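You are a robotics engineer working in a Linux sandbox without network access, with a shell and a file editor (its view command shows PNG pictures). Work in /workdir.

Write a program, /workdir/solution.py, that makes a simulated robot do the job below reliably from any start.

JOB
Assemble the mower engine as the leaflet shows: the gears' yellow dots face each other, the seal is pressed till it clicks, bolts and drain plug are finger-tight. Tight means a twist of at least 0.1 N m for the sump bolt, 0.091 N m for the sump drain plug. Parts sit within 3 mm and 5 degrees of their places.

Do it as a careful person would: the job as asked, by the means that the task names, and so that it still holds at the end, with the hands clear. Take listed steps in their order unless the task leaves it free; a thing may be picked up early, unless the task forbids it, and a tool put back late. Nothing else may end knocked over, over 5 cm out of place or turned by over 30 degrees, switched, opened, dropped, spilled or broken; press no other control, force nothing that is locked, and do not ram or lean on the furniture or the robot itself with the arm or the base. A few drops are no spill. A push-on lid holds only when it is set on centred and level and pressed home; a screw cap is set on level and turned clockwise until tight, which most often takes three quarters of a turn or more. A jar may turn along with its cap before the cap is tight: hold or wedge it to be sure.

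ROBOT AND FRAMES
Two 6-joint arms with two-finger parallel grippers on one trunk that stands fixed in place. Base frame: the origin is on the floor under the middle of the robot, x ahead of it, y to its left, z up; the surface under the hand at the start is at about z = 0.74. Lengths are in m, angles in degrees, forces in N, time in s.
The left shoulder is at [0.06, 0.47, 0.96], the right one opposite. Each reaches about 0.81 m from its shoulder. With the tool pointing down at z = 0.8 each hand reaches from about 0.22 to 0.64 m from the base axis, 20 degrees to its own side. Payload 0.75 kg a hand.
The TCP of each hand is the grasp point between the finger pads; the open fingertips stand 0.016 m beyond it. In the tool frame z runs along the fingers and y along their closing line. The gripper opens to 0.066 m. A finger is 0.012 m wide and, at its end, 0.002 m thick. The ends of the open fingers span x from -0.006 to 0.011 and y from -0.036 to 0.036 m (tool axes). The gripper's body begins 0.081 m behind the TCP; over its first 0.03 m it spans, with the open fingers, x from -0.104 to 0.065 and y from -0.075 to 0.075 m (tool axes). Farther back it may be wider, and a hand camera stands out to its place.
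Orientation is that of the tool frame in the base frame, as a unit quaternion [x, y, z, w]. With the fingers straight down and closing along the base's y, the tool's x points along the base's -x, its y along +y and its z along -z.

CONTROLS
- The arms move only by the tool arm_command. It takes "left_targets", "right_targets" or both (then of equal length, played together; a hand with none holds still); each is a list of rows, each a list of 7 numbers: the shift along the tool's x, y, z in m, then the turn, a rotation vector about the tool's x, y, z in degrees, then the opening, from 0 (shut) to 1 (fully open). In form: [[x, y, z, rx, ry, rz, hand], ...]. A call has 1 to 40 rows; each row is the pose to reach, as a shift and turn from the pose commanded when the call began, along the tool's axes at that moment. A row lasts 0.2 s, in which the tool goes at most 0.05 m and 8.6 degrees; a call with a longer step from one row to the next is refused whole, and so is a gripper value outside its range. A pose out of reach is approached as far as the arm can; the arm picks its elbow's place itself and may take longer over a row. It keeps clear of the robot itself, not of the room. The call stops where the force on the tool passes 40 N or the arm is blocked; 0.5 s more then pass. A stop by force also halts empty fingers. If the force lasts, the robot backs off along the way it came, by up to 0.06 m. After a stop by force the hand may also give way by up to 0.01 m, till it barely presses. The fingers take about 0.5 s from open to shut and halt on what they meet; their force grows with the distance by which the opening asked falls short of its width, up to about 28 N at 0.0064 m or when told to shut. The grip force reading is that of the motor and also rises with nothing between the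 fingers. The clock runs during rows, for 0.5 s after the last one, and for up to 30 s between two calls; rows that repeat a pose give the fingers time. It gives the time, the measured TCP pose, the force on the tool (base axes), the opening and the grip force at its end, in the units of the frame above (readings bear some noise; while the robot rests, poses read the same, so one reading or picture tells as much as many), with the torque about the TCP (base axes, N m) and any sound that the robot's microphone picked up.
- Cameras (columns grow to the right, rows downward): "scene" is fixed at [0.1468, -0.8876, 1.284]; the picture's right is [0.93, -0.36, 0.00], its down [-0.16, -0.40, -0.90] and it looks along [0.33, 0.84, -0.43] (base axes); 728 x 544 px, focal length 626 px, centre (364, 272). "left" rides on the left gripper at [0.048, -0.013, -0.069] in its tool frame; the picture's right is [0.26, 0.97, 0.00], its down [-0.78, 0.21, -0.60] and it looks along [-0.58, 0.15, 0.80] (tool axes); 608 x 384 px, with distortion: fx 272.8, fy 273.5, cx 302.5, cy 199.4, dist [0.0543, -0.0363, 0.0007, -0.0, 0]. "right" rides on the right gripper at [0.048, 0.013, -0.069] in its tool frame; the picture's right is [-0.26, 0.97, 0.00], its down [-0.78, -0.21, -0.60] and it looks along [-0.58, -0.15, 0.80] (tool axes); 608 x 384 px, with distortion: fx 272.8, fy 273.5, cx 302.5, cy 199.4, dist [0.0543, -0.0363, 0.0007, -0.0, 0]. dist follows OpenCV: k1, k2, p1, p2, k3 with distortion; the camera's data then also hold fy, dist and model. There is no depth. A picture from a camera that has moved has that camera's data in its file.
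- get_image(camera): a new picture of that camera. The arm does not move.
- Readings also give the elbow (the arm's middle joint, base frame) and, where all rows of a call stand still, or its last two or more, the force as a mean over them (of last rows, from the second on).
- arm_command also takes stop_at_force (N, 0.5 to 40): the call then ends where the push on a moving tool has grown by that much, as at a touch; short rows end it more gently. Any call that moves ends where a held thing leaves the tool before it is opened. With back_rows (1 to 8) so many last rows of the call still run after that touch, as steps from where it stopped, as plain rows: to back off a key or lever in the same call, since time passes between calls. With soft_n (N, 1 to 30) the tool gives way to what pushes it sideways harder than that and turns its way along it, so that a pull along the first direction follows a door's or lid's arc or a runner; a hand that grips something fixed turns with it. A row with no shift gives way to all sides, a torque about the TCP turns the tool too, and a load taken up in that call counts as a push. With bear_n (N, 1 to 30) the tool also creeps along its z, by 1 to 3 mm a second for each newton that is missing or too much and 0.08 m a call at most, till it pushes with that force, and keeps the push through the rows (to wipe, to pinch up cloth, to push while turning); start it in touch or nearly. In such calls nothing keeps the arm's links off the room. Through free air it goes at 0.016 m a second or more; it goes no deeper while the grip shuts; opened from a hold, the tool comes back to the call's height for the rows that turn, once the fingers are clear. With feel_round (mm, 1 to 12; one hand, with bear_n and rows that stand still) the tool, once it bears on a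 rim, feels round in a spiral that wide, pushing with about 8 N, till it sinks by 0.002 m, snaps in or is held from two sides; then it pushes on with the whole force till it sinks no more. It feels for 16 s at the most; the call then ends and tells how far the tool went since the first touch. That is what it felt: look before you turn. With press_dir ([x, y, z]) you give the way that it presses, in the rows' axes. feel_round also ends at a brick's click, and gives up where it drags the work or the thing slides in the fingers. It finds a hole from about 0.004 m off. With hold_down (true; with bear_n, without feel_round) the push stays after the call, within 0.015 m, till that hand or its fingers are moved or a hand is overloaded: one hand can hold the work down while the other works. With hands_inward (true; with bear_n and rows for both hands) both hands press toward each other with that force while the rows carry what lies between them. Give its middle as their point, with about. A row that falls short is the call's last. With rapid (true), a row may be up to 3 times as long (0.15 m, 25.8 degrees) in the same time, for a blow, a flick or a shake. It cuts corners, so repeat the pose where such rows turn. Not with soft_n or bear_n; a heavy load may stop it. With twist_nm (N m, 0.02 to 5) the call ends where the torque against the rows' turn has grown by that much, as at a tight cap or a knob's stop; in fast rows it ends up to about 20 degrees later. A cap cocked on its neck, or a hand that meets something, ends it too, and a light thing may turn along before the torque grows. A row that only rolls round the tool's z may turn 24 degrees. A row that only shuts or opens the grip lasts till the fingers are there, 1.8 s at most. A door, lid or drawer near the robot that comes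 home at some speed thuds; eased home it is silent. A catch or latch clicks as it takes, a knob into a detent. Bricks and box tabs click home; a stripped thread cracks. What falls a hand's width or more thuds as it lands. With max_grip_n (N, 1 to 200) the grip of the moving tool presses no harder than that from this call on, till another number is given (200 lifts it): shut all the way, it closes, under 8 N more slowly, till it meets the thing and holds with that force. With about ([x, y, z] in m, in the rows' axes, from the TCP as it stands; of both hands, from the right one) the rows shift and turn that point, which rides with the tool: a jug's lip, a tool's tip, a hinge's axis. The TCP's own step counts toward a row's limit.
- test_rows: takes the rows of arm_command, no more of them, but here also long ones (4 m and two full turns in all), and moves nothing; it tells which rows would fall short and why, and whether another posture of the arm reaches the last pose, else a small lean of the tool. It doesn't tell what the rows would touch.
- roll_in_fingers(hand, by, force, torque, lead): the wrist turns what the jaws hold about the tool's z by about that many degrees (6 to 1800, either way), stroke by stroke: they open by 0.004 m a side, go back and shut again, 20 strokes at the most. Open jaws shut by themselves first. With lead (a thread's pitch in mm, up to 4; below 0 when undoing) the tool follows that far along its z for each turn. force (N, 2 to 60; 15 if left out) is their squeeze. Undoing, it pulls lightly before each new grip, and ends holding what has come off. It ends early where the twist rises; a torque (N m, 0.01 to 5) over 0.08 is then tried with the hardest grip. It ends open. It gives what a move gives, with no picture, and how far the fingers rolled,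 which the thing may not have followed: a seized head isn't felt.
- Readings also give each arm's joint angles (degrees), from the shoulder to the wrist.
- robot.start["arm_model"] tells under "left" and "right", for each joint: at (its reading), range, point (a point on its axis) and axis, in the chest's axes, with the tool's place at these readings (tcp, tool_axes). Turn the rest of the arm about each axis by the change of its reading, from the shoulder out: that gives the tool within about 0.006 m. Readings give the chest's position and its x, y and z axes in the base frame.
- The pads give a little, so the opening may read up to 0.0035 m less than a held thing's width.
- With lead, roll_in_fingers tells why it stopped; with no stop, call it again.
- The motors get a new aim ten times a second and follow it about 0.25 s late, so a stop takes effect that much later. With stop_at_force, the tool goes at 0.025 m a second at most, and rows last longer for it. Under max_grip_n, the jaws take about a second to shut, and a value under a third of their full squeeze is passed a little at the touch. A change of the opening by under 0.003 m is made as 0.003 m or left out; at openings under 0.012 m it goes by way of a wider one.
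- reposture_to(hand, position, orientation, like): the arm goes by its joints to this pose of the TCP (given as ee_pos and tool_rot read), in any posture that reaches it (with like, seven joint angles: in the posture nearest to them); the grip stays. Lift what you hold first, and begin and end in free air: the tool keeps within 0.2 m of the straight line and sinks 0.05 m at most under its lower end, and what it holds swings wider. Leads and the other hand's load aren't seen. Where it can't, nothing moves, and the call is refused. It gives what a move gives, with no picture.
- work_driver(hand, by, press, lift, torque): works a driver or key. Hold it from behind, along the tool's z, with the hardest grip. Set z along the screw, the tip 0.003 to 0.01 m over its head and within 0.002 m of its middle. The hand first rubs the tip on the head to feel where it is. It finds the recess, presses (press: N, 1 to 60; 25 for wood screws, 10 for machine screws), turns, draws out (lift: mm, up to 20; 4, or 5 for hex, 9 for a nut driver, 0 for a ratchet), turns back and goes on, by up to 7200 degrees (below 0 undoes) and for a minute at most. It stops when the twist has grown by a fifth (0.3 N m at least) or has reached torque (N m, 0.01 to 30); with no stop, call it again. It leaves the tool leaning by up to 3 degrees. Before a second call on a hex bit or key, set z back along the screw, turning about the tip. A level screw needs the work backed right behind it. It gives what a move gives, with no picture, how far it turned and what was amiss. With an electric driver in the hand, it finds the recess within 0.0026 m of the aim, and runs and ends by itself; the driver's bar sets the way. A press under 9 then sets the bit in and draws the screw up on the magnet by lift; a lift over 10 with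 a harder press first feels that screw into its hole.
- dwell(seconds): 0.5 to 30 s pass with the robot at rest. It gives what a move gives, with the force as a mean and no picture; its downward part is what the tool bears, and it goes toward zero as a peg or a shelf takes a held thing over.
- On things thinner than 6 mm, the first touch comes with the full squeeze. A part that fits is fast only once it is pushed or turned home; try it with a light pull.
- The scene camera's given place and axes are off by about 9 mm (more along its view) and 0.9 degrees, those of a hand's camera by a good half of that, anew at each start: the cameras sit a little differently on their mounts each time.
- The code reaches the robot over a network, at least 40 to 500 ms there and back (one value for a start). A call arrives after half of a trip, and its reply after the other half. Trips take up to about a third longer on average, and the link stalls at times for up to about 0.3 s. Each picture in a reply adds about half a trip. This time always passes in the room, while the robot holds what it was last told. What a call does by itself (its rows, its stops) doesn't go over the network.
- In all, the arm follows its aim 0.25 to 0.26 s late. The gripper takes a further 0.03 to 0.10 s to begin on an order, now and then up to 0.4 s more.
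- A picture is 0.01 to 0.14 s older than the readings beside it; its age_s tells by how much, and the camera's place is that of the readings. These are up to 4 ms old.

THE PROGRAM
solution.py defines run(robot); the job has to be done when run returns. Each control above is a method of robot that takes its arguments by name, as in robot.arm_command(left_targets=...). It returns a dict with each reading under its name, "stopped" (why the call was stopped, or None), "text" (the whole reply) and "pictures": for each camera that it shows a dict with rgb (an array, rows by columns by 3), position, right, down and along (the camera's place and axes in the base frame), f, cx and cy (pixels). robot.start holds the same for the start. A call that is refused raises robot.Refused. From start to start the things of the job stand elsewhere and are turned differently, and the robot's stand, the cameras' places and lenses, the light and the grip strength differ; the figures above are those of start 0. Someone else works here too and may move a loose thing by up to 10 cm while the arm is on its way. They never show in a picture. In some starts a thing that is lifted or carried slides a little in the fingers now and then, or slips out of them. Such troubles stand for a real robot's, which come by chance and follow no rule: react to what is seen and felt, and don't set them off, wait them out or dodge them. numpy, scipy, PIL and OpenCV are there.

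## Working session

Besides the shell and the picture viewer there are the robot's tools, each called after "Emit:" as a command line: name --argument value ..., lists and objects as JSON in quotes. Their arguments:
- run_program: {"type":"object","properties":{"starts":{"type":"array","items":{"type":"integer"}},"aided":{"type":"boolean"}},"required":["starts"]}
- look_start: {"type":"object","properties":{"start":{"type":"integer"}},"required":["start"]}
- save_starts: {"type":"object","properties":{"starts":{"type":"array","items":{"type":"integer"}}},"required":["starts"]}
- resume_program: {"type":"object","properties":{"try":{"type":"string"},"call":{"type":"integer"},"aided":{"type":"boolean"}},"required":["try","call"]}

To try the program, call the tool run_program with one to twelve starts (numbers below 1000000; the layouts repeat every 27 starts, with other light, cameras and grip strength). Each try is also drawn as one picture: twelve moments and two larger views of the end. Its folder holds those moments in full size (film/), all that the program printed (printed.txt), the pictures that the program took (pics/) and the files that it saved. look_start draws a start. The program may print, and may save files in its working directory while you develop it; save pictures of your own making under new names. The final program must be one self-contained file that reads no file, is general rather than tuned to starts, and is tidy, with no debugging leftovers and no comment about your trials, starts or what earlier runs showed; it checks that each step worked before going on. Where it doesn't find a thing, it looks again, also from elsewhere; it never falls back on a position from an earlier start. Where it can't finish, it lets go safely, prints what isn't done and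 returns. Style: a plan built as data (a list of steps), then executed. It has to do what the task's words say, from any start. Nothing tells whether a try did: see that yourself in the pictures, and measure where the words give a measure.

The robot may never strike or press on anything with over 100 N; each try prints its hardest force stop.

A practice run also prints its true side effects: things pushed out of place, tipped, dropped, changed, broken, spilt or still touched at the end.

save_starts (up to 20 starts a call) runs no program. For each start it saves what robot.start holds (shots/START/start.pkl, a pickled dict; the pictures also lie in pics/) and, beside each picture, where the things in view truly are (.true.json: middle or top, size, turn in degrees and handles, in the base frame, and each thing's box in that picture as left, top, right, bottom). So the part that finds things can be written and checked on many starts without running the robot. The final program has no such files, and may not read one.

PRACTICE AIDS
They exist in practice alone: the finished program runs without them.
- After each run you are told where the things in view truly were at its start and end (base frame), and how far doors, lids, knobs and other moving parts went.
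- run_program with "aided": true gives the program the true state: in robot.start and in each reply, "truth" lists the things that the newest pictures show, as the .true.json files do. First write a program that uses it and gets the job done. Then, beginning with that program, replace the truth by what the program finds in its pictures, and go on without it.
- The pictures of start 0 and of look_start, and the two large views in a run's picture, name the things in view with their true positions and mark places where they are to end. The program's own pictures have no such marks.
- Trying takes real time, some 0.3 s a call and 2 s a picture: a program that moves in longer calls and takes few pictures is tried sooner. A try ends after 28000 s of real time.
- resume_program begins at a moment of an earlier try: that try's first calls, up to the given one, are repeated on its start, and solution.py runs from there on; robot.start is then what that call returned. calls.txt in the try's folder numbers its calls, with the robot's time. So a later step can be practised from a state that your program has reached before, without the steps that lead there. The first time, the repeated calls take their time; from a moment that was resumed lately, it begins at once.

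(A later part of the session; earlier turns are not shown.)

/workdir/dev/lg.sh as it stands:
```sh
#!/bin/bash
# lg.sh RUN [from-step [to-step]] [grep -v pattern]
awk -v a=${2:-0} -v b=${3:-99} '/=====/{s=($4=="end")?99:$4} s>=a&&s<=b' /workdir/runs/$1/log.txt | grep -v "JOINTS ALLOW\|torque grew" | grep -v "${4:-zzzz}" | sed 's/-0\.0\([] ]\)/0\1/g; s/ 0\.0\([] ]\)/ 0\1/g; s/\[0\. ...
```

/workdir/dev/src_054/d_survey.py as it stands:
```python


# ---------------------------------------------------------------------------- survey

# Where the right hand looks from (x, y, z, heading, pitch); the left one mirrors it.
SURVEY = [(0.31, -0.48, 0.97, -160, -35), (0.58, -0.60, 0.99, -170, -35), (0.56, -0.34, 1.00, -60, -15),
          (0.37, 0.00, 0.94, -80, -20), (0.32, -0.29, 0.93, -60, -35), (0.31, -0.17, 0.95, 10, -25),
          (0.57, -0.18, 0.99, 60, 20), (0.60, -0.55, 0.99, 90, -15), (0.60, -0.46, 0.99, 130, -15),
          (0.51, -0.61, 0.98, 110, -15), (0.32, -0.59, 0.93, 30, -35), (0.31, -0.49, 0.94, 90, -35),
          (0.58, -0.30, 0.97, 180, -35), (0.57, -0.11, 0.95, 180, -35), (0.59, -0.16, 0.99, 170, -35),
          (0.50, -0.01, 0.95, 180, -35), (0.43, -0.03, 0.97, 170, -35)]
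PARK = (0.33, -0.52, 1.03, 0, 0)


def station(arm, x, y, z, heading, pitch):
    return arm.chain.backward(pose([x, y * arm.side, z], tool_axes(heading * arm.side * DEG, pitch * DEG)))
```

```bash
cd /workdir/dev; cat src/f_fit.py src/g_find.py
```

```text
# ---------------------------------------------------------------------------- fitting shapes to pictures

class Thing:
    def __init__(self, kind, T, score=0.0):
        self.kind, self.shape, self.T, self.score = kind, SHAPES[kind], T, score

    def at(self, T):
        return Thing(self.kind, T)

    def points(self, count=300):
        return carry(self.T, self.shape.cloud[::(len(self.shape.cloud) // count) | 1])

    def holds(self, points):
        return self.shape.holds(carry(inverse(self.T), points) / MM)

    def surrounds(self, point):
        """Whether a point lies in the middle of a small thing, be it in its bore."""
        half = np.maximum((self.shape.high - self.shape.low) * [0.35, 0.35, 0.5], [7 * MM, 7 * MM, 0])
        return self.radius < 70 * MM and (np.abs((point - self.middle) @ self.T[:3, :3]) < half).all()

    @property
    def middle(self):
        return carry(self.T, (self.shape.low + self.shape.high) / 2)

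    @property
    def radius(self):
        return norm(self.shape.high - self.shape.low) / 2

    def blocks(self, points, eye):
        back = inverse(self.T)
        return self.shape.blocks(carry(back, points), carry(back, eye))


def visible(points, view, others):
    seen = view.sees(view.project(points), 4) & ((points - view.eye) @ view.T[:3, 2] > 0.02)
    if seen.any():
        middle = points[seen].mean(0)
        way, spread = middle - view.eye, norm(points[seen] - middle).max()
        for other in others:
            nearest = view.eye + way * np.clip((other.middle - view.eye) @ way / (way @ way), 0, 1)
            if seen.any() and norm(nearest - other.middle) < other.radius + spread:
                seen[seen] = ~other.blocks(points[seen] + 1.2 * MM * unit(view.eye - points[seen]), view.eye)
    return seen


class Sighting:
    """The edges of a thing that one picture should show, and the picture's contrast around them.

    The gasket has the same edges as the rim that it lies on, so only its colour counts.
    """

    BLEND = np.array([[0.33, 0.4, 0.27], [0.8, -0.8, 0], [0.3, 0.3, -0.6]], np.float32)
    GREENNESS = np.array([[-0.6, 1, -0.4]] * 3, np.float32) * 0.7

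    def __init__(self, thing, view, others, reach):
        edges, blend = (thing.shape.silhouette, self.GREENNESS) if thing.kind == 'gasket' else (thing.shape.outline, self.BLEND)
        points, along = edges(carry(inverse(thing.T), view.eye))
        seen = visible(carry(thing.T, points), view, others)
        self.view, self.points, self.along, self.count = view, points[seen], along[seen], seen.sum()
        self.pixel = (thing.middle - view.eye) @ view.T[:3, 2] / view.focal[0]
        if self.count:
            uv, pad = view.project(carry(thing.T, self.points)), min(reach / abs(self.pixel), 150) + 8
            self.corner = np.maximum(uv.min(0) - pad, 0).astype(int)
            right, bottom = (uv.max(0) + pad).astype(int)
            self.image = np.sqrt(view.rgb[self.corner[1]:bottom, self.corner[0]:right] + np.float32(6)) @ blend.T

    def lay(self, T):
        """The edges' pixels, their normals, and how the pixels follow a nudge of the thing."""
        points = carry(T, self.points)
        uv = self.view.project(points)
        slope = np.stack([self.view.project(points + 1e-5 * e) - uv for e in np.eye(3)], -1) * 1e5
        along = unit(np.einsum('nij,nj->ni', slope, self.along @ T[:3, :3].T))
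        follow = np.concatenate([slope, np.cross((points - T[:3, 3])[:, None], slope)], 2)
        return uv - self.corner, along[:, ::-1] * [1, -1], follow

    def blur(self, sigma):
        smooth = cv2.GaussianBlur(self.image, (0, 0), sigma)
        du, dv = (cv2.Sobel(smooth, cv2.CV_32F, 1 - k, k, scale=np.hypot(sigma, 1) / 8) for k in (0, 1))
        self.tensor = np.stack([(du * du).sum(2), (du * dv).sum(2), (dv * dv).sum(2)], -1)

    def answer(self, uv, normal):
        """From 0 to 1, how well the picture shows an edge with this normal at each pixel."""
        a, b, c = np.moveaxis(sample(self.tensor, uv), -1, 0)
        across = np.maximum(a * normal[..., 0] ** 2 + 2 * b * normal[..., 0] * normal[..., 1] + c * normal[..., 1] ** 2, 0)
        return across / (across + 4 * np.maximum(a + c - across, 0) + 0.04)

    def nearest_edges(self, uv, normal, reach):
        """How far along its normal each edge lies from one in the picture, and how clear that one is."""
        steps = np.arange(-reach - 1.5, reach + 1.6, 0.5)
        line = uv[:, None] + normal[:, None] * steps[:, None]
        profile = sum(sample(self.image, line + normal[:, None, ::-1] * [k, -k]) for k in (-0.8, 0, 0.8)) / 3
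        strength, steps = norm(profile[:, 3:] - profile[:, :-3]), steps[:-3] + 0.75
        left, here, right = strength[:, :-2], strength[:, 1:-1], strength[:, 2:]
        clear = here ** 2 / (here ** 2 + 0.25) * (here >= left) * (here >= right)
        best = np.arange(len(uv)), (clear * np.sqrt(here) * np.exp(-(steps[1:-1] / reach) ** 2 * 1.5)).argmax(1)
        between = (right - left)[best] / np.maximum((2 * here - left - right)[best], 1e-6) / 4
        return steps[1:-1][best[1]] + np.clip(between, -0.25, 0.25), clear[best]


def sightings(thing, views, others=(), reach=4 * MM, most=6):
    """The pictures that show a thing best."""
    def merit(view):
        return unit(view.eye - thing.middle)[2] - 4 * norm(view.eye - thing.middle)

    found, others = [], [o for o in others if o is not thing]
    for view in sorted(views, key=merit, reverse=True):
        if len(found) < most and visible(thing.points(24), view, ()).any():
            sighting = Sighting(thing, view, others, reach)
            found += [sighting] if sighting.count > 7 else []
    return found


def search(poses, sights, steps=np.zeros((1, 6)), grain=0.0):
    """Of these poses with each of these nudges, the one whose edges fall best on those in the pictures, and its score."""
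    total, count = np.zeros((len(poses), len(steps))), 1e-9
    for s in sights:
        s.blur(max(0.6, 0.6 * grain / s.pixel))
        for scores, T in zip(total, poses):
            uv, normal, follow = (a[::1 + s.count // 150] for a in s.lay(T))
            scores += s.answer(uv + (follow @ steps.T).transpose(2, 0, 1), normal).mean(1) * min(s.count, 60)
        count += min(s.count, 60)
    i, j = np.unravel_index(total.argmax(), total.shape)
    return nudged(poses[i], steps[j]), total[i, j] / count


def refine(T, sights, freedom, reaches=(3, 2, 1.5, 1.5)):
    """Draws a pose onto the pictures' edges. The rows of freedom are the nudges that are likely."""
    start, amount = T, np.zeros(len(freedom))
    for reach in reaches:
        rows, misses, weights = [np.zeros((0, len(freedom)))], [[]], [[]]
        for s in sights:
            uv, normal, follow = s.lay(T)
            miss, clear = s.nearest_edges(uv, normal, reach)
            rows.append(np.einsum('ni,nij->nj', normal, follow) @ freedom.T)
            misses.append(miss)
            weights.append(clear * min(1.0, (60 / s.count) ** 0.5))
        J, miss, clear = np.vstack(rows), np.concatenate(misses), np.concatenate(weights)
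        step = np.zeros(len(freedom))
        for _ in range(4):
            w = 2 * clear / (1 + ((miss - J @ step) / (0.35 * reach)) ** 2) ** 1.5
            step = np.linalg.solve((J.T * w) @ J + np.eye(len(step)), (J.T * w) @ miss - amount)
        amount += step
        T = nudged(start, amount @ freedom)
    return T


def freedom(shift=(0, 0, 0), turn=(0, 0, 0), axes=np.eye(3), lever=(0, 0, 0)):
    """Likely shifts (mm) and turns (degrees) along and about these axes, which meet a lever short of the origin."""
    rows = np.kron(np.eye(2), axes.T) * np.r_[np.multiply(shift, MM), np.multiply(turn, DEG)][:, None]
    rows[:, :3] += np.cross(rows[:, 3:], lever)
    return rows[rows.any(1)]


def lattice(reach, grain, rises=(0,)):
    """Level shifts within reach, at each of these rises."""
    steps = np.arange(-round(reach / grain), round(reach / grain) + 1) * grain
    return np.array([(x, y, z, 0, 0, 0) for x in steps for y in steps for z in rises if np.hypot(x, y) <= reach * 1.1])


class Fingertips:
    """The edges of the open fingers that stand out in their own camera's pictures."""

    def __init__(self, view):
        ends = np.array([corners[[[0, 1], [2, 5], [3, 7]]] for corners in finger_corners(view.width)]).reshape(-1, 2, 3)
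        along = np.repeat(ends[:, 1] - ends[:, 0], 20, 0)
        self.edges = np.repeat(ends[:, 0], 20, 0) + along * np.tile(np.linspace(0.05, 0.8, 20), 6)[:, None], unit(along)
        self.kind, self.T, self.middle, self.shape = 'fingers', view.tool, view.tool[:3, 3], self

    def outline(self, eye):
        return self.edges


def find_fingertips(arm, views):
    """Places the fingers in front of their camera; they are what stays sharp in the mean of its pictures."""
    own = [v for v in views if v.arm is arm]
    mean = copy.copy(own[-1])
    mean.rgb, mean.hidden = sum(v.rgb.astype(np.float32) for v in own) / len(own), None
    sights = [Sighting(Fingertips(mean), mean, (), 6 * MM)]
    T, _ = search([mean.tool], sights, lattice(3.5 * MM, 0.5 * MM, np.arange(-3, 3.1, 0.5) * MM), 0.5 * MM)
    T = refine(T, sights, freedom((2, 2, 2), (0, 0, 0.1), T[:3, :3]))
    arm.tips = arm.tips @ inverse(mean.tool) @ T
    for v in own:
        arm.place(v)


# ---------------------------------------------------------------------------- finding things

# Chromas against that of the bench, and how widely each strays.
GREY, BLUE, GREEN = (-0.24, -0.25, 0.13), (-0.85, -0.72, 0.4), (-0.7, 0.12, 0.3)
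YELLOW, RED, WOODEN = (-0.05, 0.52, 0.2), (0.3, -0.2, 0.3), (-0.03, 0.08, 0.2)

# How a kind looks: its colour, how many times it repeats in a turn (0: round), the leans (degrees)
# at which it comes to rest, the score of its edges when it fits, and the radius (mm) of its dot.
Looks = namedtuple('Looks', 'colour repeats leans score dot', defaults=(0,))
LOOKS = {
    'crankcase': Looks(GREY, 1, (0,), 0.78), 'leaflet': Looks(GREY, 1, (0,), 0.7), 'cover': Looks(GREY, 1, (0,), 0.78),
    'gasket': Looks(GREEN, 1, (0,), 0.85), 'camshaft': Looks(GREY, 1, (0, 49.5, 126), 0.55, 34),
    'pulley': Looks(YELLOW, 0, (0,), 0.79), 'bearing': Looks(RED, 0, (0,), 0.85), 'washer': Looks(YELLOW, 0, (0,), 0.88),
    'sleeve': Looks(BLUE, 0, (0, 90), 0.8), 'timing gear': Looks(GREY, 1, (0,), 0.55, 16.6), 'seal': Looks(GREY, 0, (0,), 0.86),
    'governor gear': Looks(GREY, 2, (0,), 0.45), 'plug': Looks(YELLOW, 6, (0, 104, 55), 0.58),
    'rack': Looks(WOODEN, 1, (0,), 0.85), 'gasket stand': Looks(WOODEN, 2, (0,), 0.75), 'washer stand': Looks(WOODEN, 2, (0,), 0.65),
    'bolt': Looks(GREY, 6, (82,), 0.58), 'dowel': Looks(GREY, 0, (0, 90), 0.65),
}
FIXTURES = ('crankcase', 'leaflet', 'rack', 'gasket stand', 'washer stand')
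KEYED, THREADED, BROAD = ('timing gear', 'camshaft', 'gasket', 'cover'), ('bolt', 'plug'), ('gasket', 'cover')
SLIM = ('sleeve', 'dowel', 'bolt', 'plug')
EVERYTHING = [*LOOKS, 'bolt', 'bolt', 'bolt', 'dowel']
NEXT_TEETH = np.arange(-8, 9) * DEG


def feet(kind):
    """The points of a part that have to find their holes or pins."""
    return np.c_[DOWELS_AT, [0, 0]] * MM if kind in BROAD else np.zeros((1, 3))


def likeness(tint, colour):
    return np.exp(-((tint[..., 0] - colour[0]) ** 2 + (tint[..., 1] - colour[1]) ** 2) / (2 * colour[2] ** 2))


def set_on_bench(thing):
    """The thing, turned as it is, resting on the bench with its middle over the origin."""
    return thing.at(shifted(thing.T, [*-thing.middle[:2], BENCH - thing.points(3000)[:, 2].min()]))


class Plan:
    """The bench from above, layer by layer: the level edges and the colours that the pictures agree on."""

    def __init__(self, views, corner, size):
        self.views, self.corner, self.shape = views, np.array(corner), np.round(np.divide(size, 2 * MM)).astype(int) * 2
        self.layers, self.open = {}, np.ones(self.shape, np.float32)

    def cells(self, points):
        return np.round((points[..., :2] - self.corner) / MM).astype(np.int32)

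    def bench(self):
        """The corners of the bench's top, by its colour and its edges."""
        layer, options = self.layer(0, 2), []
        wood = np.clip(layer[..., 2] * 8 + 1, -1, 1) * np.any(layer != 0, -1)
        for turn in np.arange(-2, 2.1, 0.4) * DEG:
            corners = np.array([(1, 1), (1, -1), (-1, -1), (-1, 1)]) * BENCH_SIZE / 2 @ rot_z(turn)[:2, :2].T
            inside, sides = np.zeros((2, 321, 521), np.float32)
            cells = np.round(corners[:, ::-1] / (2 * MM)).astype(np.int32) + [260, 160]
            cv2.fillConvexPoly(inside, cells, 1)
            for k in range(4):
                cv2.line(sides, cells[k - 1], cells[k], (-1) ** k)
            score = sum(cv2.filter2D(image, -1, kernel / np.abs(kernel).sum(), borderType=cv2.BORDER_CONSTANT)
                        for image, kernel in ((wood, inside), (layer[..., 0], sides)))
            options.append((score.max(), corners + self.corner + np.array(np.unravel_index(score.argmax(), score.shape)) * 2 * MM))
        return max(options, key=lambda option: option[0])[1]

    def restrict(self, outline, inside):
        """From now on looks only well inside a convex outline, or well outside it."""
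        mask = cv2.fillConvexPoly(np.zeros(self.shape, np.uint8), cv2.convexHull(self.cells(outline)[:, ::-1].copy()), 1)
        self.open *= mask if inside else 1 - cv2.dilate(mask, np.ones((7, 7)))

    def layer(self, height, cell=1):
        """Edges as vectors of twice their angle, and tints, at this many millimetres."""
        if (height, cell) not in self.layers:
            self.layers[height, cell] = self.gather(height) if cell == 1 else \
                cv2.GaussianBlur(self.layer(height), (0, 0), 1.2)[::cell, ::cell] * np.float32([2, 2, 1, 1])
        return self.layers[height, cell]

    def gather(self, height):
        total = np.zeros((*self.shape, 5), np.float32)
        for view in self.views:
            over = view.eye[2] - BENCH - height * MM
            first, last = (np.clip((view.eye[:2] + k * over - self.corner) / MM, 0, self.shape).astype(int) for k in (-1.3, 1.3))
            if (last - first).min() < 8:
                continue
            corner = self.corner + first * MM
            top, valid = view.plan_view(corner, last - first, MM, BENCH + height * MM)
            smooth = cv2.GaussianBlur(np.sqrt(top + np.float32(6)) @ Sighting.BLEND.T, (0, 0), 0.7)
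            dx, dy = (cv2.Sobel(smooth, cv2.CV_32F, k, 1 - k, scale=1 / 8) for k in (0, 1))
            xx, xy, yy = (np.einsum('ijk,ijk->ij', a, b) for a, b in ((dx, dx), (dx, dy), (dy, dy)))
            x, y = (((corner[k] - view.eye[k] + np.arange((last - first)[k]) * MM) / over) ** 2 for k in (0, 1))
            weight = (valid / (1 + x[:, None] + y) ** 3 / over ** 2).astype(np.float32)
            share = weight / (xx + yy + 0.1)
            total[first[0]:last[0], first[1]:last[1]] += np.dstack(
                [(yy - xx) * share, -2 * xy * share, view.tint(top)[..., :2] * weight[..., None], weight])
        return total[..., :4] / (total[..., 4:] + 0.1)

    def match(self, thing, cell):
        """How well a thing's edges and colour fit with it over each cell instead of over the origin."""
        half = int(thing.radius / MM / cell) + 8

        def stamp(points, values):
            kernel = np.zeros((2 * half + 1,) * 2, np.float32)
            np.add.at(kernel, tuple(np.round(points[:, :2] / MM / cell).astype(int).T + half), values)
            return kernel

        def layer_of(points):
            return int(np.median(points[:, 2] - BENCH) / MM / 4 + 0.5) * 4

        points, along = thing.shape.outline(carry(inverse(thing.T), thing.middle + UP))
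        points, along = carry(thing.T, points), along @ thing.T[:3, :3].T
        height = layer_of(points)
        near = np.abs(points[:, 2] - BENCH - height * MM) < 6 * MM
        layer, angle = self.layer(height, cell), 2 * bearing(along[near].T)
        body = thing.points(20000)
        inside = (stamp(body[np.abs(body[:, 2] - BENCH - height * MM) < 10 * MM], 1) > 0).astype(np.float32)
        whole = (stamp(body, 1) > 0).astype(np.float32)
        around = cv2.dilate(whole, np.ones((3, 3)), iterations=5) - cv2.dilate(whole, np.ones((3, 3)))
        colour = LOOKS[thing.kind].colour
        terms = [(likeness(layer[..., 2:], colour) * (colour is not WOODEN), inside / inside.sum() - 0.8 * around / around.sum()),
                 (layer[..., 0], stamp(points[near], np.cos(angle) / len(angle))),
                 (layer[..., 1], stamp(points[near], np.sin(angle) / len(angle)))]
        mask = self.open[::cell, ::cell]
        return mask * sum(cv2.filter2D(image * mask, -1, kernel, borderType=cv2.BORDER_CONSTANT) for image, kernel in terms)

    def guesses(self, kind, tilt, known):
        """The likeliest poses of a kind at one lean, apart from where known things are."""
        looks, size = LOOKS[kind], Thing(kind, pose()).radius
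        cell = 2 if size > 30 * MM else 1
        whole = 2 * np.pi / (1 if tilt else looks.repeats) if tilt or (looks.repeats and not looks.dot and size > 20 * MM) else 1e-3
        trials = [set_on_bench(Thing(kind, pose(rotation=rot_z(turn) @ rot_y(tilt))))
                  for turn in np.arange(0, whole, np.clip(4 * MM / size, 2.5 * DEG, 15 * DEG))]
        best, which = -1.0, 0
        for i, trial in enumerate(trials):
            score = self.match(trial, cell)
            best, which = np.maximum(best, score), np.where(score > best, i, which)
        peaks = np.argwhere((best == cv2.dilate(best, np.ones((13, 13)))) & (best > 0.1))
        for peak in peaks[np.argsort(-best[tuple(peaks.T)])]:
            trial, place = trials[which[tuple(peak)]], self.corner + peak * cell * MM
            if overlap(trial.at(shifted(trial.T, [*place, 0 if kind in FIXTURES else 14 * MM])), known) < 0.3:
                yield trial.at(shifted(trial.T, [*place, 0]))


def overlap(thing, others):
    """The share of a thing that lies in others."""
    points = thing.points(150)
    inside = np.zeros(len(points), bool)
    for other in others:
        if other is not thing and norm(other.middle - thing.middle) < other.radius + thing.radius:
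            inside |= other.holds(points)
    return inside.mean()


def rests_on(thing, other):
    covered = np.any([thing.holds(other.points() + UP * rise * MM) for rise in range(1, 8)], axis=0)
    return thing.middle[2] > other.middle[2] + MM and covered.mean() > 0.015


def tints(points, sights, others):
    """The mean tint at each of these points with how often it is washed out by glare, and which of them are seen."""
    total, count = np.zeros((len(points), 4)), np.zeros(len(points))
    for s in sights:
        seen = visible(points, s.view, others)
        rgb = sample(s.view.rgb, s.view.project(points[seen]))
        total[seen] += np.c_[s.view.tint(rgb), rgb.max(1) > 245]
        count += seen
    return total / np.maximum(count, 1)[:, None], count > 0


def spun(T, angle):
    return T @ pose(rotation=rot_z(angle))


def face_dot(thing, sights, others):
    """Turns a gear's pose so that its dot lies on the spot that is brighter and yellower than both its sides."""
    turns, radius = np.arange(0, 360, 2) * DEG, LOOKS[thing.kind].dot
    ring = np.c_[circle(radius * MM, count=180), np.full(180, thing.shape.faces[:, 2].min() + MM)]
    tint, seen = tints(carry(thing.T, ring), sights, others)
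    shine, aside = np.where(seen, tint[:, 1] + tint[:, 2], -np.inf), round(5.5 / radius / (2 * DEG))
    sides = np.maximum(np.roll(shine, aside), np.roll(shine, -aside))
    dot = np.maximum(shine - np.maximum(sides, np.median(shine[seen]) if seen.any() else 0) - 0.15, 0)
    peak = turns[(dot + np.roll(dot, 1) + np.roll(dot, -1)).argmax()]
    near = wrap(turns - peak)
    weight = dot * (np.abs(near) < 4.5 / radius)
    face_dot.last = dot.max(), dot[np.abs(near) > 8 / radius].max()  #dev
    return spun(thing.T, peak + (weight @ near) / (weight.sum() + 1e-9)), dot.max() > 0.1


def rate(thing, sights, others):
    """About 1 for a thing whose edges and colour the pictures show."""
    looks = LOOKS[thing.kind]
    body = thing.shape.faces if lean(thing.T) < 0.3 else thing.shape.cloud[::len(thing.shape.cloud) // 150 | 1]
    tint, seen = tints(carry(thing.T, body) + 0.5 * MM * UP, sights, [o for o in others if o is not thing])
    colour = np.maximum(likeness(tint, looks.colour), 0.7 * tint[:, 3])[seen].mean() if seen.any() else 0.0
    thing.parts = search([thing.T], sights)[1], colour  #dev
    return search([thing.T], sights)[1] / looks.score * min(1.0, 0.3 + colour / (0.7 if looks.colour is not RED else 0.5))


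def fit(thing, views, others, reach=4 * MM, rises=(0,), respin=True):
    """The thing where the pictures show it, within reach of where it is thought to be."""
    looks, fitted = LOOKS[thing.kind], thing.at(thing.T)
    others = [o for o in others if o is not thing]
    lying, grain = lean(thing.T) > 20 * DEG, max(MM, reach / 5)
    sights = sightings(fitted, views, others, reach + max(rises) + thing.radius / 5)
    if not sights:
        return fitted
    poses = [fitted.T]
    if lying or (looks.repeats and not looks.dot and thing.radius > 20 * MM):
        poses = [turned(fitted.T, rot_z(k * grain / thing.radius), thing.middle) for k in range(-3, 4)]
    if respin and looks.dot:
        poses = [spun(T, k * 0.6 / looks.dot) for T in poses for k in range(-3, 5)][::3 if lying else 2]
    fitted.T, _ = search(poses, sights, lattice(reach, grain, rises), grain)
    dotted = True
    for _ in range(2):
        if respin and looks.dot:
            fitted.T, dotted = face_dot(fitted, sights, others)
        elif respin and looks.repeats > 1 and looks.colour is not WOODEN:
            turns = np.arange(0, 360 / looks.repeats, 12) * DEG
            fitted.T, _ = search([spun(fitted.T, turn) for turn in turns], sights, lattice(MM, MM))
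        sights = sightings(fitted, views, others)
        if looks.dot:
            fitted.T, _ = search([spun(fitted.T, turn) for turn in NEXT_TEETH], sights, lattice(0.5 * MM, 0.5 * MM))
        raised = len(sights) > 1 and (lying or fitted.T[2, 3] > BENCH + MM)
        likely = freedom((2, 2, 1.5 if raised else 0.2), (2, 2, 3) if raised else (0, 0, 3 * bool(looks.repeats)))
        if lying and looks.repeats:
            likely = np.vstack([likely, np.r_[0, 0, 0, fitted.T[:3, 2] * 4 * DEG]])
        fitted.T = refine(fitted.T, sights, likely)
    fitted.score = rate(fitted, sights, others) * (1.0 if dotted else 0.7)
    return fitted


def perches(gasket):
    """The poses of the gasket on its seat, and with either eye or both on top of a dowel."""
    yield gasket.T
    first, second = carry(gasket.T, feet(gasket.kind))
    for (one, other), roll in itertools.product(np.array([(11, 0), (0, 11), (11, 11)]) * MM, np.arange(-8, 9, 4) * DEG):
        along = unit(second - first + UP * (other - one))
        yield shifted(turned(gasket.T, rot(along * roll) @ righting(unit(second - first), along), first), UP * one)


def fit_on_axis(thing, views, others, highest):
    """The thing where the pictures show it: in its place, or up to so much above it."""
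    if thing.kind == 'gasket':
        poses, turns = perches(thing), np.arange(-3, 4) * DEG
        steps, grain, likely = lattice(6 * MM, 1.5 * MM), 2 * MM, freedom((3, 3, 3), (3, 3, 2))
    else:
        poses = [shifted(thing.T, UP * rise) for rise in np.arange(0, highest + 3 * MM, 6 * MM)]
        turns = NEXT_TEETH if thing.kind in KEYED else np.arange(0, 60 if thing.kind in THREADED else 1, 10) * DEG
        steps, grain = lattice(0.5 * MM, 0.5 * MM, np.arange(-3, 4) * MM), MM
        likely = freedom((0.4, 0.4, 2), (0.2, 0.2, 2 * bool(LOOKS[thing.kind].repeats)))
    fits = []
    for T in poses:
        seen = thing.at(T)
        sights = sightings(seen, views, others, 12 * MM)
        seen.T = refine(search([spun(T, turn) for turn in turns], sights, steps, grain)[0], sights, likely)
        seen.score = rate(seen, sightings(seen, views, others), others) - 0.04 * bool(fits)
        fits.append(seen)
    return max(fits, key=lambda seen: seen.score)


def find(plan, kind, count, known):
    """The best fitting things of a kind, best first, that do not lie in known things or in each other."""
    size = Thing(kind, pose()).radius
    fits, found = [], []
    for tilt in LOOKS[kind].leans:
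        for guess in itertools.islice(plan.guesses(kind, tilt * DEG, known), count + (3 if size > 80 * MM else 7 if size > 20 * MM else 18)):
            thing = fit(guess, plan.views, known)
            if kind not in FIXTURES and (thing.score < 0.93 or overlap(thing, known) > 0.1):
                fits.append(fit(guess, plan.views, known, rises=np.arange(0, 25, 2) * MM))
                fits[-1].score *= 0.95
            fits.append(thing)
            found = []
            for thing in sorted(fits, key=lambda t: -t.score):
                if overlap(thing, known + found) < 0.3 and not any(other.surrounds(thing.middle) for other in known + found):
                    found.append(thing)
            if sum(thing.score > 0.85 for thing in found) >= count:
                return found
    return found


def stand_under(gasket):
    return Thing('gasket stand', pose([*carry(gasket.T, [3 * MM, -25 * MM, 0])[:2], BENCH], rot_z(bearing(gasket.T[:, 0]))))


def find_all(views, kinds, known, bench=None, corner=(0.2, -0.7), size=(0.72, 1.4)):
    """Things of these kinds beside the known ones, and the bench's outline."""
    plan, found = Plan(views, corner, size), []
    bench = plan.bench() if bench is None else bench
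    plan.restrict(bench + unit(bench - bench.mean(0)) * 12 * MM, inside=True)
    for kind in sorted(set(kinds), key=list(LOOKS).index):
        for leaflet in (thing for thing in known + found if thing.kind == 'leaflet'):
            plan.restrict(leaflet.points(20000), inside=False)
        count = list(kinds).count(kind)
        if kind == 'gasket stand':
            fits = [fit(stand_under(thing), views, known + found) for thing in found if thing.kind == 'gasket']
        else:
            fits = find(plan, kind, count, known + found)
        report(kind, count, fits)  #dev
        found += [thing for thing in fits[:count] if thing.score > (0.65 if kind in FIXTURES else 0.55)]
    return found, bench
```

```bash
cd /workdir/dev; cat src/e_shapes.py; grep -n "^def \|^class \|^[A-Z_, ]* = " src/a_base.py src/b_camera.py src/d_survey.py
```

```text
# ---------------------------------------------------------------------------- shapes

def circle(radius, at=(0, 0), count=None, phase=0.0):
    a = phase + np.linspace(0, 2 * np.pi, count or int(max(16, 4 * radius)), endpoint=False)
    return np.c_[np.cos(a), np.sin(a)] * np.reshape(radius, (-1, 1)) + at


def box(x0, x1, y0, y1):
    return np.array([(x0, y0), (x1, y0), (x1, y1), (x0, y1)], float)


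def teeth(count, pitch_radius, phase=0.0):
    a = (np.arange(count)[:, None] + phase + [-0.33, -0.11, 0.11, 0.33]).ravel() * 2 * np.pi / count
    return np.c_[np.cos(a), np.sin(a)] * (pitch_radius + np.tile([-1.7, 1.5, 1.5, -1.7], count))[:, None]


def belt(wheels, grown):
    """The outline of a belt round circles (x, y, radius), grown outward."""
    points = np.vstack([circle(r + grown, (x, y), 120) for x, y, r in wheels]).astype(np.float32)
    return cv2.convexHull(points)[:, 0].astype(float)


class Shape:
    """A solid as maps of its top and bottom, and the edges that show on it. It is drawn in millimetres."""

    CELL = 0.5

    def __init__(self, reach):
        self.reach = reach
        steps = np.arange(-reach, reach + self.CELL / 2, self.CELL)
        self.grid = np.stack(np.meshgrid(steps, steps, indexing='ij'), -1).astype(np.float32)
        self.top = np.full(self.grid.shape[:2], -1e3, np.float32)
        self.bottom = -self.top
        self.edges, self.walls = np.zeros((0, 9)), np.zeros((0, 6))

    def covered(self, outline):
        mask = np.zeros(self.top.shape, np.uint8)
        cv2.fillPoly(mask, [np.round((outline[:, ::-1] + self.reach) / self.CELL * 16).astype(np.int32)], 1, shift=4)
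        return mask > 0

    def line(self, outline, z, outward=0.0, upward=1.0):
        """An edge along a closed, anticlockwise outline."""
        sides = np.roll(outline, -1, 0) - outline
        ends = np.cumsum(norm(sides))
        count = int(np.clip(ends[-1] / 1.3, 14, 40 + ends[-1] / 3))
        way = (np.arange(count) + 0.5) * ends[-1] / count
        i = np.searchsorted(ends, way)
        along = unit(sides[i])
        points = outline[i] + sides[i] - along * (ends[i] - way)[:, None]
        one = np.ones(count)
        self.edges = np.vstack([self.edges, np.c_[points, z * one, along, 0 * one,
                                                  along[:, 1] * outward, -along[:, 0] * outward, upward * one]])
        return self

    def lathe(self, profile, at=(0, 0), shown=True):
        """A turned piece. Its profile (radius, height) runs outward along the bottom, up and back in."""
        profile = np.array(profile, float)
        radius = norm(self.grid - at)
        sides = np.roll(profile, -1, 0) - profile
        normals = unit(sides)[:, ::-1] * [1, -1]
        for (r, z), (dr, dz), normal, before in zip(profile, sides, normals, np.roll(normals, 1, 0)):
            if dr:
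                part = (radius - r) / dr
                within = (part >= 0) & (part <= 1)
                self.top[within] = np.maximum(self.top, z + part * dz)[within]
                self.bottom[within] = np.minimum(self.bottom, z + part * dz)[within]
            if shown and r and normal @ before < 0.9:
                self.line(circle(r, at, 90), z, *unit(normal + before))
            if shown and dz > 2.5 and normal[0] > 0.8:
                heights = (np.arange(int(dz / 1.3)) + 0.5) / int(dz / 1.3)
                self.walls = np.vstack([self.walls] + [(*at, r + t * dr, z + t * dz, *normal) for t in heights])
        return self

    def prism(self, outline, z0, z1, shown='top'):
        within = self.covered(outline)
        self.top[within], self.bottom[within] = np.maximum(self.top[within], z1), np.minimum(self.bottom[within], z0)
        if 'top' in shown:
            self.line(outline, z1, 0.7, 0.7)
        if 'foot' in shown:
            self.line(outline, z0, 0.9, 0.4)
        if 'corners' in shown:
            for corner, z in itertools.product(outline, np.arange(z0 + 1, z1, 1.5)):
                self.edges = np.vstack([self.edges, (*corner, z, *UP, *unit(corner - outline.mean(0)), 0)])
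        return self

    def cut(self, outline, mouth, floor=-1e3):
        within = self.covered(outline)
        self.top[within], self.edges = floor, self.edges[~within[self.cells(self.edges)]]
        return self.line(outline, mouth, -0.7, 0.7)

    def bore(self, radius, at, mouth, floor=-1e3):
        return self.cut(circle(radius, at, 90), mouth, floor)

    def done(self):
        """Drops the edges that other pieces have buried."""
        points, outward = self.edges[:, :3], self.edges[:, 6:]
        beside = points + 0.9 * np.sign(norm(outward[:, :2]))[:, None] * unit(outward * [1, 1, 0]) - 0.4 * UP
        flush = (outward[:, 2] > 0) & (outward[:, 2] < 0.75) & (np.abs(self.heights(beside)[1] - points[:, 2]) < 0.05)
        concave = self.heights(points - 0.9 * outward * [1, 1, 0])[1] > points[:, 2] + 0.4
        self.edges = self.edges[~(flush & ~concave) & ~self.holds(points + outward)]
        solid = self.top > self.bottom
        corners = np.vstack([np.c_[self.grid[solid], face[solid]] for face in (self.top, self.bottom)])
        self.low, self.high = corners.min(0) * MM, corners.max(0) * MM
        solid[1::2] = solid[:, 1::2] = False
        layers = np.linspace(1, 0, 2 if self.reach > 50 else int((self.high - self.low)[2] / (1.5 * MM)) + 2)
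        self.cloud = np.vstack([np.c_[self.grid[solid], (self.bottom + t * (self.top - self.bottom))[solid]] for t in layers]) * MM
        flat = (solid & (cv2.morphologyEx(self.top, cv2.MORPH_GRADIENT, np.ones((5, 5))) < 1.5)).nonzero()
        self.faces = np.c_[self.grid[flat], self.top[flat]][::1 + len(flat[0]) // 200] * MM
        del self.grid
        return self

    def cells(self, points):
        return tuple(np.clip((points[..., k] + self.reach) / self.CELL + 0.5, 0, len(self.top) - 1).astype(int) for k in (0, 1))

    def heights(self, points):
        cells = self.cells(points)
        return self.bottom[cells], self.top[cells]

    def holds(self, points):
        bottom, top = self.heights(points)
        return (points[..., 2] > bottom) & (points[..., 2] < top)

    def blocks(self, points, eye):
        """Which of these points the solid hides from the eye; all in metres, in its own frame."""
        way = unit(eye - points) + 1e-9
        near, far = (self.low - points) / way, (self.high - points) / way
        enter = np.maximum(np.minimum(near, far).max(1), 0)
        leave = np.minimum(np.maximum(near, far).min(1), norm(eye - points))
        hidden = leave > enter
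        if hidden.any():
            count = int(np.clip((leave - enter).max() / (1.2 * MM), 4, 60))
            steps = enter[hidden, None] + (leave - enter)[hidden, None] * (np.arange(count) + 0.5) / count
            hidden[hidden] = self.holds((points[hidden, None] + way[hidden, None] * steps[..., None]) / MM).any(1)
        return hidden

    def silhouette(self, eye):
        """The bounds of a flat shape as the eye sees them: its lower edges where its sides face that way."""
        averted = ((eye / MM - self.edges[:, :3])[:, :2] * self.edges[:, 6:8]).sum(1) < 0
        return np.c_[self.edges[:, :2], self.edges[:, 2] * averted] * MM, self.edges[:, 3:6]

    def outline(self, eye):
        """The edges and contours that the eye sees: points and directions, in metres."""
        centre, radius, z, out, up = self.walls[:, :2], *self.walls[:, 2:].T
        to_eye = eye[:2] / MM - centre
        cosine = (out * radius - up * (eye[2] / MM - z)) / (out * norm(to_eye) + 1e-9)
        edges = [self.edges]
        for side in (-1, 1):
            a = bearing(to_eye.T) + side * np.arccos(np.clip(cosine, -1, 1))
            u = np.c_[np.cos(a), np.sin(a)]
            contour = np.c_[centre + u * radius[:, None], z, -u * up[:, None], out, u * out[:, None], up]
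            edges.append(contour[np.abs(cosine) < 0.9])
        edges = np.vstack(edges)
        edges = edges[~self.blocks((edges[:, :3] + 0.6 * edges[:, 6:]) * MM, eye)]
        return edges[:, :3] * MM, edges[:, 3:6]


def tube(inner, outer, z0, z1):
    return [(inner, z0), (outer, z0), (outer, z1), (inner, z1)]


def hexagon(across_flats):
    return circle(across_flats / np.sqrt(3), count=6)


# The engine's frame stands on the bench under the crank, with x toward the cylinder.
CAM_AT, GOVERNOR_AT, PLUG_AT = (24.25, -53.3), (-37.1, -47.3), (-46.25, -19.45)
DOWELS_AT = [(6.8, 59.1), (-4.2, -99.8)]
BOLTS_AT = [(-46.1, 37.45), (60.8, -92.35), (52.85, 27.5), (-56.8, -79.15)]
WALL = [(0, 0, 55), (*CAM_AT, 49), (*GOVERNOR_AT, 32.5)]
RIM = 71.7


def flange(z0, z1, hollow, shown='top'):
    shape = Shape(165 if z0 else 112).prism(belt(WALL, 3.35), z0, z1, shown)
    for at in DOWELS_AT + BOLTS_AT:
        shape.prism(circle(9.5, at, 60), z0, z1, shown)
    return shape.cut(belt(WALL, -3.35), z1) if hollow else shape


def crankcase():
    shape = flange(16, RIM, True).prism(box(-93, 99, -127, 81), 0, 16, shown='').prism(belt(WALL, 0), 16, 20, shown='')
    shape.prism(box(57, 156, -26, 26), 20, 66, shown='').prism(box(87, 154, -44, 44), 0, 71, shown='')
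    shape.prism(belt([(-3, 0, 38), (22, 0, 18)], 0), 20, 58, shown='')
    shape.lathe([(0, 58), (15, 58), (15, 61.6), (11, 61.6), (11, 117.9), (9, 119.9), (9, 142.9), (6.9, 146), (0, 146)])
    shape.lathe(tube(7.15, 12.2, 20, 39), CAM_AT)
    shape.lathe([(0, 20), (8, 20), (8, 62.8), (3, 62.8), (3, 84.5), (2, 86.5), (0, 86.5)], GOVERNOR_AT)
    for at in DOWELS_AT + BOLTS_AT:
        shape.bore(5.2 if at in DOWELS_AT else 4.25, at, RIM, 58)
    return shape.done()


def gasket():
    shape = flange(0, 1.8, True)
    for at in DOWELS_AT + BOLTS_AT:
        shape.bore(5.6 if at in DOWELS_AT else 4.8, at, 1.8)
    return shape.done()


def cover():
    shape = flange(0, 24.7, False, 'top foot').lathe(tube(0, 10, 24.7, 32.6), CAM_AT).lathe(tube(0, 11.3, 24.7, 30.3), PLUG_AT)
    shape.lathe([(0, 24.7), (23, 24.7), (23, 40.2), (18.3, 40.2), (17.7, 34.5), (0, 34.5)])
    for at in BOLTS_AT:
        shape.bore(4.47, at, 24.7)
    return shape.bore(11.4, (0, 0), 34.5).bore(6.15, PLUG_AT, 30.3).done()


def camshaft():
    shape = Shape(43).lathe([(0, 0), (4.7, 0), (7, 3), (7, 14), (0, 14)]).lathe(tube(0, 9, 14, 37), shown=False)
    shape.lathe(tube(0, 39, 37, 47), shown=False).line(teeth(52, 39, 0.5), 47).line(circle(3.3, (34, 0)), 47)
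    shape.lathe([(0, 47), (10, 47), (10, 49.5), (7, 49.5), (7, 73), (4.7, 76), (0, 76)])
    for at in circle(24.5, count=4, phase=np.pi / 4):
        shape.bore(4.6, at, 47, 46)
    return shape.done()


def governor():
    shape = Shape(26).lathe(tube(3.2, 22.5, 0, 8), shown=False).line(teeth(30, 22.5), 8).lathe(tube(3.2, 6.3, 8, 10.6))
    return shape.prism(box(9, 18.5, -5, 5), 8, 19).prism(box(-18.5, -9, -5, 5), 8, 19).done()


def leaflet():
    shape = Shape(215).prism(box(0, 193, -210, 210), 0, 2)
    for x in range(8, 150, 4):
        within = shape.covered(box(x - 6, x + 4, -210, 210))
        shape.top[within] = x * 1.73
    return shape.done()


def rack():
    shape = Shape(132).prism(box(-37.5, 37.5, -128, 128), 0, 16).prism(box(5.5, 37.5, -33, 128), 16, 32).bore(7.5, (0, -94.5), 16, 5)
    for y in (5, 47, 89):
        shape.bore(5.7, (-20.5, y), 16, 5)
    for y in (-16, 26, 68, 110):
        shape.bore(4.5, (20, y), 32, 5)
    return shape.done()


def stand(length, span, height, plate):
    shape = Shape(length / 2 + 5).prism(box(-plate / 2, plate / 2, -span / 2, span / 2), 0, 3, shown='')
    for y in (-span / 2, span / 2):
        shape.prism(box(-length / 2, length / 2, y - 3.5, y + 3.5), 0, height)
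    return shape.done()


def shapes():
    return {
        'leaflet': leaflet(), 'rack': rack(), 'gasket stand': stand(170, 64, 13.3, 55), 'washer stand': stand(28.5, 26, 11, 28.5),
        'crankcase': crankcase(), 'gasket': gasket(), 'cover': cover(), 'camshaft': camshaft(), 'governor gear': governor(),
        'timing gear': Shape(23).lathe(tube(11.2, 19.5, 0, 14), shown=False).line(teeth(26, 19.5), 14)
                                .bore(11.2, (0, 0), 14).line(circle(2.7, (16.6, 0)), 14).done(),
        'sleeve': Shape(8).lathe([(3.2, 0), (5.9, 0), (6.05, 17), (0, 17), (0, 14), (3.2, 14)]).done(),
        'washer': Shape(19).lathe(tube(11.4, 17.85, 0, 1.8), shown=False).line(circle(11.4), 1.8).line(circle(17.85), 1.8).done(),
        'bearing': Shape(23).lathe(tube(11.15, 22, 0, 12)).line(circle(14.2), 12).line(circle(19.05), 12).done(),
        'dowel': Shape(7).lathe([(0, 0), (3.9, 0), (5, 1.5), (5, 18.5), (3.9, 20), (0, 20)]).done(),
        'seal': Shape(19).lathe([(11.3, 0), (17, 0), (17.9, 1), (17.9, 7.5), (17.5, 8), (12.5, 8), (11.3, 5)]).line(circle(14.25), 8).line(circle(16.25), 8).done(),
        'pulley': Shape(29).lathe([(9.15, 0), (27, 0), (27, 2), (20, 11), (27, 18.5), (27, 20), (14, 20), (14, 22.9), (9.15, 22.9)]).done(),
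        'plug': Shape(12).lathe([(0, 0), (4.5, 0), (6, 3), (6, 8.6), (10.3, 8.6), (10.3, 10.2), (0, 10.2)])
                         .prism(hexagon(16), 10.2, 19.8, shown='top corners foot').done(),
        'bolt': Shape(11).lathe([(0, 0), (2.7, 0), (4.05, 3), (4.05, 16.8), (3.75, 16.9), (3.75, 37.9), (8.5, 37.9), (8.5, 39.3), (0, 39.3)])
                         .prism(hexagon(13), 39.3, 49, shown='top corners').done(),
    }


SHAPES = shapes()
src/a_base.py:19:MM = 1e-3
src/a_base.py:20:DEG = np.pi / 180
src/a_base.py:21:BENCH, BENCH_SIZE = 0.74, np.array([0.6, 1.0])
src/a_base.py:22:UP = np.array([0.0, 0.0, 1.0])
src/a_base.py:25:class Trouble(Exception):
src/a_base.py:31:def rot_x(a):
src/a_base.py:36:def rot_y(a):
src/a_base.py:41:def rot_z(a):
src/a_base.py:46:def rot(vector):
src/a_base.py:50:def rotvec(matrix):
src/a_base.py:54:def pose(position=(0, 0, 0), rotation=None):
src/a_base.py:55:    T = np.eye(4)
src/a_base.py:62:def inverse(T):
src/a_base.py:66:def carry(T, points):
src/a_base.py:70:def shifted(T, by):
src/a_base.py:74:def nudged(T, step):
src/a_base.py:79:def turned(T, rotation, point):
src/a_base.py:84:def gap(A, B):
src/a_base.py:89:def norm(v):
src/a_base.py:93:def unit(v):
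src/a_base.py:97:def wrap(a, period=2 * np.pi):
src/a_base.py:101:def bearing(v):
src/a_base.py:105:def level(a):
src/a_base.py:109:def lean(T):
src/a_base.py:113:def righting(axis, to=UP):
src/a_base.py:119:def tool_axes(heading, pitch=0.0):
src/a_base.py:126:class Chain:
src/a_base.py:129:    UPPER, BEND, FORE, HAND = np.hypot(0.3, 0.06), np.arctan2(0.06, 0.3), 0.3, 0.1997
src/a_base.py:130:    FLANGE = np.array([[0.0, 0, 1], [0, 1, 0], [-1, 0, 0]])
src/a_base.py:131:    LOW = np.array([-170, -95, 22, -150, 9, -168]) * DEG
src/a_base.py:132:    HIGH = np.array([170, 70, 165, 150, 120, 168]) * DEG
src/a_base.py:187:        M = fore @ T[..., :3, :3] @ self.FLANGE.T
src/a_base.py:202:        A = np.vstack([self.jacobian(q) * scale[:, None], at_elbow * 1e4, np.eye(6) * 1.6e3])
src/b_camera.py:3:class View:
src/b_camera.py:61:def sample(image, uv):
src/b_camera.py:70:def log_colour(rgb):
src/b_camera.py:77:def wood_colour(views):
src/b_camera.py:84:def grain_marks(view):
src/b_camera.py:107:def match_marks(a, b):
src/b_camera.py:126:def on_bench(T, rays):
src/b_camera.py:135:def shared_marks(views):
src/b_camera.py:145:def calibrate(arms, views):
src/b_camera.py:165:            J = (np.concatenate([Ji, -Jj], 2) * w[:, None, None]).reshape(-1, 12)
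src/b_camera.py:175:            J = np.c_[np.eye(6), -slope] * w[:, None]
src/d_survey.py:6:SURVEY = [(0.31, -0.48, 0.97, -160, -35), (0.58, -0.60, 0.99, -170, -35), (0.56, -0.34, 1.00, -60, -15),
src/d_survey.py:12:PARK = (0.33, -0.52, 1.03, 0, 0)
src/d_survey.py:15:def station(arm, x, y, z, heading, pitch):
```

```bash
cd /workdir; W=150 dev/lg.sh 055_start48 9 10 'haul\|stock' | head -70
```

```text
721 ===== 9 cover real 1790 cpu 64
721 pick cover left 5.59 H(27,0,0) 20.00
723 recognise cover [-0.3 0.1 -0.2 0 0.0 0] 0.99 #83
732 at grip [-0.6 0.1 -0.2 -0.7 0.3 -0.2]
733 recognise cover [-0.3 0.1 0.2 0 0.0 0] 0.93 #84
734 shut 45.70 28.10 [-0.5 0 -0.3 -0.1 0.1 0.2]
786 measure cover [-0.3 -0.1 -0.2 -0.3 -1.5 0.1] 0.43 44.30 #85
786 TROUBLE the cover is not in the fingers
787 measure cover [-0.4 0 -0.1 -0.3 -1.6 0.1] 0.44 44.30 #86
789 measure cover [-0.2 0.1 -0.3 -0.5 -1.5 -0.1] 0.41 44.30 #87
795 down [-3.2 0.8 -7.6 0 1.0 0.7]
870 found (cover [711.3 366.7 760.3] 0.00 1.03)
870 pick cover left 5.85 H(27,0,0) 20.00
873 recognise cover [-0.4 0.1 -0.3 0 0.0 0] 0.95 #88
877 at grip [-0.2 -0.3 0 0.2 0.3 0]
878 recognise cover [-0.1 0.1 0.3 0 0.0 0] 0.88 #89
879 shut 45.70 28.20 [-1.5 0 -1.2 0.1 -0.7 -0.3]
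935 measure cover [-0.5 0.1 0 0.1 -1.0 -0.2] 0.87 45.70 #90
937 measure cover [0 0 -0.1 0 -0.1 0] 0.91 45.70 #91
943 over mouth [-0.6 0.6 -3.5 0.5 0.4 0.1]
944 dipped -3.88 [-0.7 -0.9 0.3 -0.3 0.1 0.2] [0.2 0.9 -3.0]
945 bear 2 [-1.4 1.8 -2.6 0.4 0.4 -0.1] [3.0 -3.3 -4.0]
946 measure cover [0 0 0 0 0 0] 0.93 45.70 #92
955 over mouth [-0.2 0.7 -3.4 0.5 0.4 0.1]
956 dipped -5.64 [-0.1 -1.1 0.4 -0.4 0 0.4] [-0.8 1.2 -3.5]
957 measure cover [0 0 0.0 0 0 0] 0.92 45.70 #93
969 over mouth [-1.1 -0.2 -3.3 0.5 0.1 0.2]
970 dipped 2.40 [-1.5 -0.5 0.1 0 0.5 0.6] [-6.0 5.4 7.2]
971 bear 2 [0.9 0.8 7.2 -0.1 -0.2 -0.6] [3.5 -2.0 -4.9]
972 bear 5 [0.8 1.1 7.1 -0.1 -0.1 -0.4] [4.2 -1.2 -3.6]
973 bear 8 [-0.9 1.5 3.7 -0.1 0.6 0.1] [3.7 -1.8 -2.8]
974 bear 8 [-1.1 1.6 0.7 0.1 0.8 0.1] [3.7 -1.9 -0.2]
975 bear 8 [-1.1 1.6 0 0.0 0.8 0.4] [2.3 -1.8 2.8]
976 bear 8 [-1.1 1.6 -0.1 0 0.8 0.4] [0.6 0.9 6.2]
977 measure cover [0.4 -0.1 0.6 0.6 0.1 -1.3] 0.59 45.40 #94
979 bear 2 [0.7 0.5 7.2 0 -0.5 -0.3] [2.5 -1.2 -1.4]
980 bear 5 [0.6 0.8 7.3 -0.1 -0.2 -0.6] [1.9 -0.2 1.1]
981 bear 8 [0.4 1.1 7.2 0 -0.1 -0.3] [3.6 -2.6 3.9]
982 bear 11 [0.5 1.2 7.3 -0.1 0 -0.2] [3.6 -2.2 8.2]
983 bear 14 [0.4 1.3 7.4 0 0.2 -0.3] [2.1 0.3 9.5]
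983 seated 8.97 [-0.2 -1.2 0.1 0 -0.2 0.3] [2.1 0.3 9.5]
986 stand left 0.00 0.00
988 gauge cover [0.4 -0.9 9.1 0.2 0.6 3.0] 9.27 0.94 #95
988 stand left 0.00 0.00
991 touched [-0.3 -0.1 11.1 0.1 0 -0.1] [-2.0 3.2 6.9]
992 bear 2 [-0.8 0.2 14.0 0.1 0.1 0] [3.4 -2.1 3.0]
993 bear 5 [-1.0 0.3 14.1 0.1 0.1 -0.1] [-2.8 3.3 5.3]
994 bear 8 [-0.9 0.1 13.9 0.1 0.1 -0.1] [1.5 -1.5 13.4]
995 bear 11 [-0.8 0.2 14.1 0 0.1 -0.1] [1.7 -0.9 18.4]
996 bear 14 [-0.8 0.2 14.0 0.1 0.2 -0.1] [-3.2 2.9 16.9]
996 pressed [-0.8 0.2 11.0 0.1 0.2 -0.1] [-3.2 2.9 16.9]
998 stand left 0.00 0.00
1000 gauge cover [0.3 -0.8 9.5 0.2 0.6 2.9] 9.60 0.95 #96
1000 stand left 0.00 0.00
1005 touched [0.1 -0.9 11.1 -0.1 -0.3 0] [-2.0 2.9 5.4]
1006 bear 2 [-1.4 -0.5 13.9 0.1 0.1 -0.1] [1.0 -1.6 1.6]
1007 bear 5 [-1.4 -0.4 14.0 0 0.1 -0.1] [-1.2 2.7 6.9]
1008 bear 8 [-1.3 -0.4 13.9 0 0 -0.1] [2.8 -3.6 14.3]
1009 bear 11 [-1.3 -0.3 13.9 0 0.1 -0.1] [-1.3 2.5 15.2]
1010 bear 14 [-1.4 -0.4 13.7 0.1 0.1 -0.1] [-3.2 3.6 17.0]
1010 pressed [-1.4 -0.4 10.7 0.1 0.1 -0.1] [-3.2 3.6 17.0]
1012 stand left 0.00 0.00
1014 gauge cover [0.6 -0.7 9.5 0.2 0.6 2.9] 9.62 0.94 #97
1014 AGAIN
1014 pick cover left 0.31 H(27,0,0) 9.49
1016 recognise cover [-0.4 0.1 0.1 0 0 0.0] 0.86 #98
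1019 at grip [-0.7 -0.1 0 -0.2 0 0.0]
1020 recognise cover [-0.2 0.2 0.4 0 0 0.1] 0.85 #99
1021 shut 45.70 28.00 [0.2 0 -0.3 0 -0.2 -0.2]
1023 slid? 0.34 0.57 [10.7 0.7 -4.9 -0.8 15.4 0]
```

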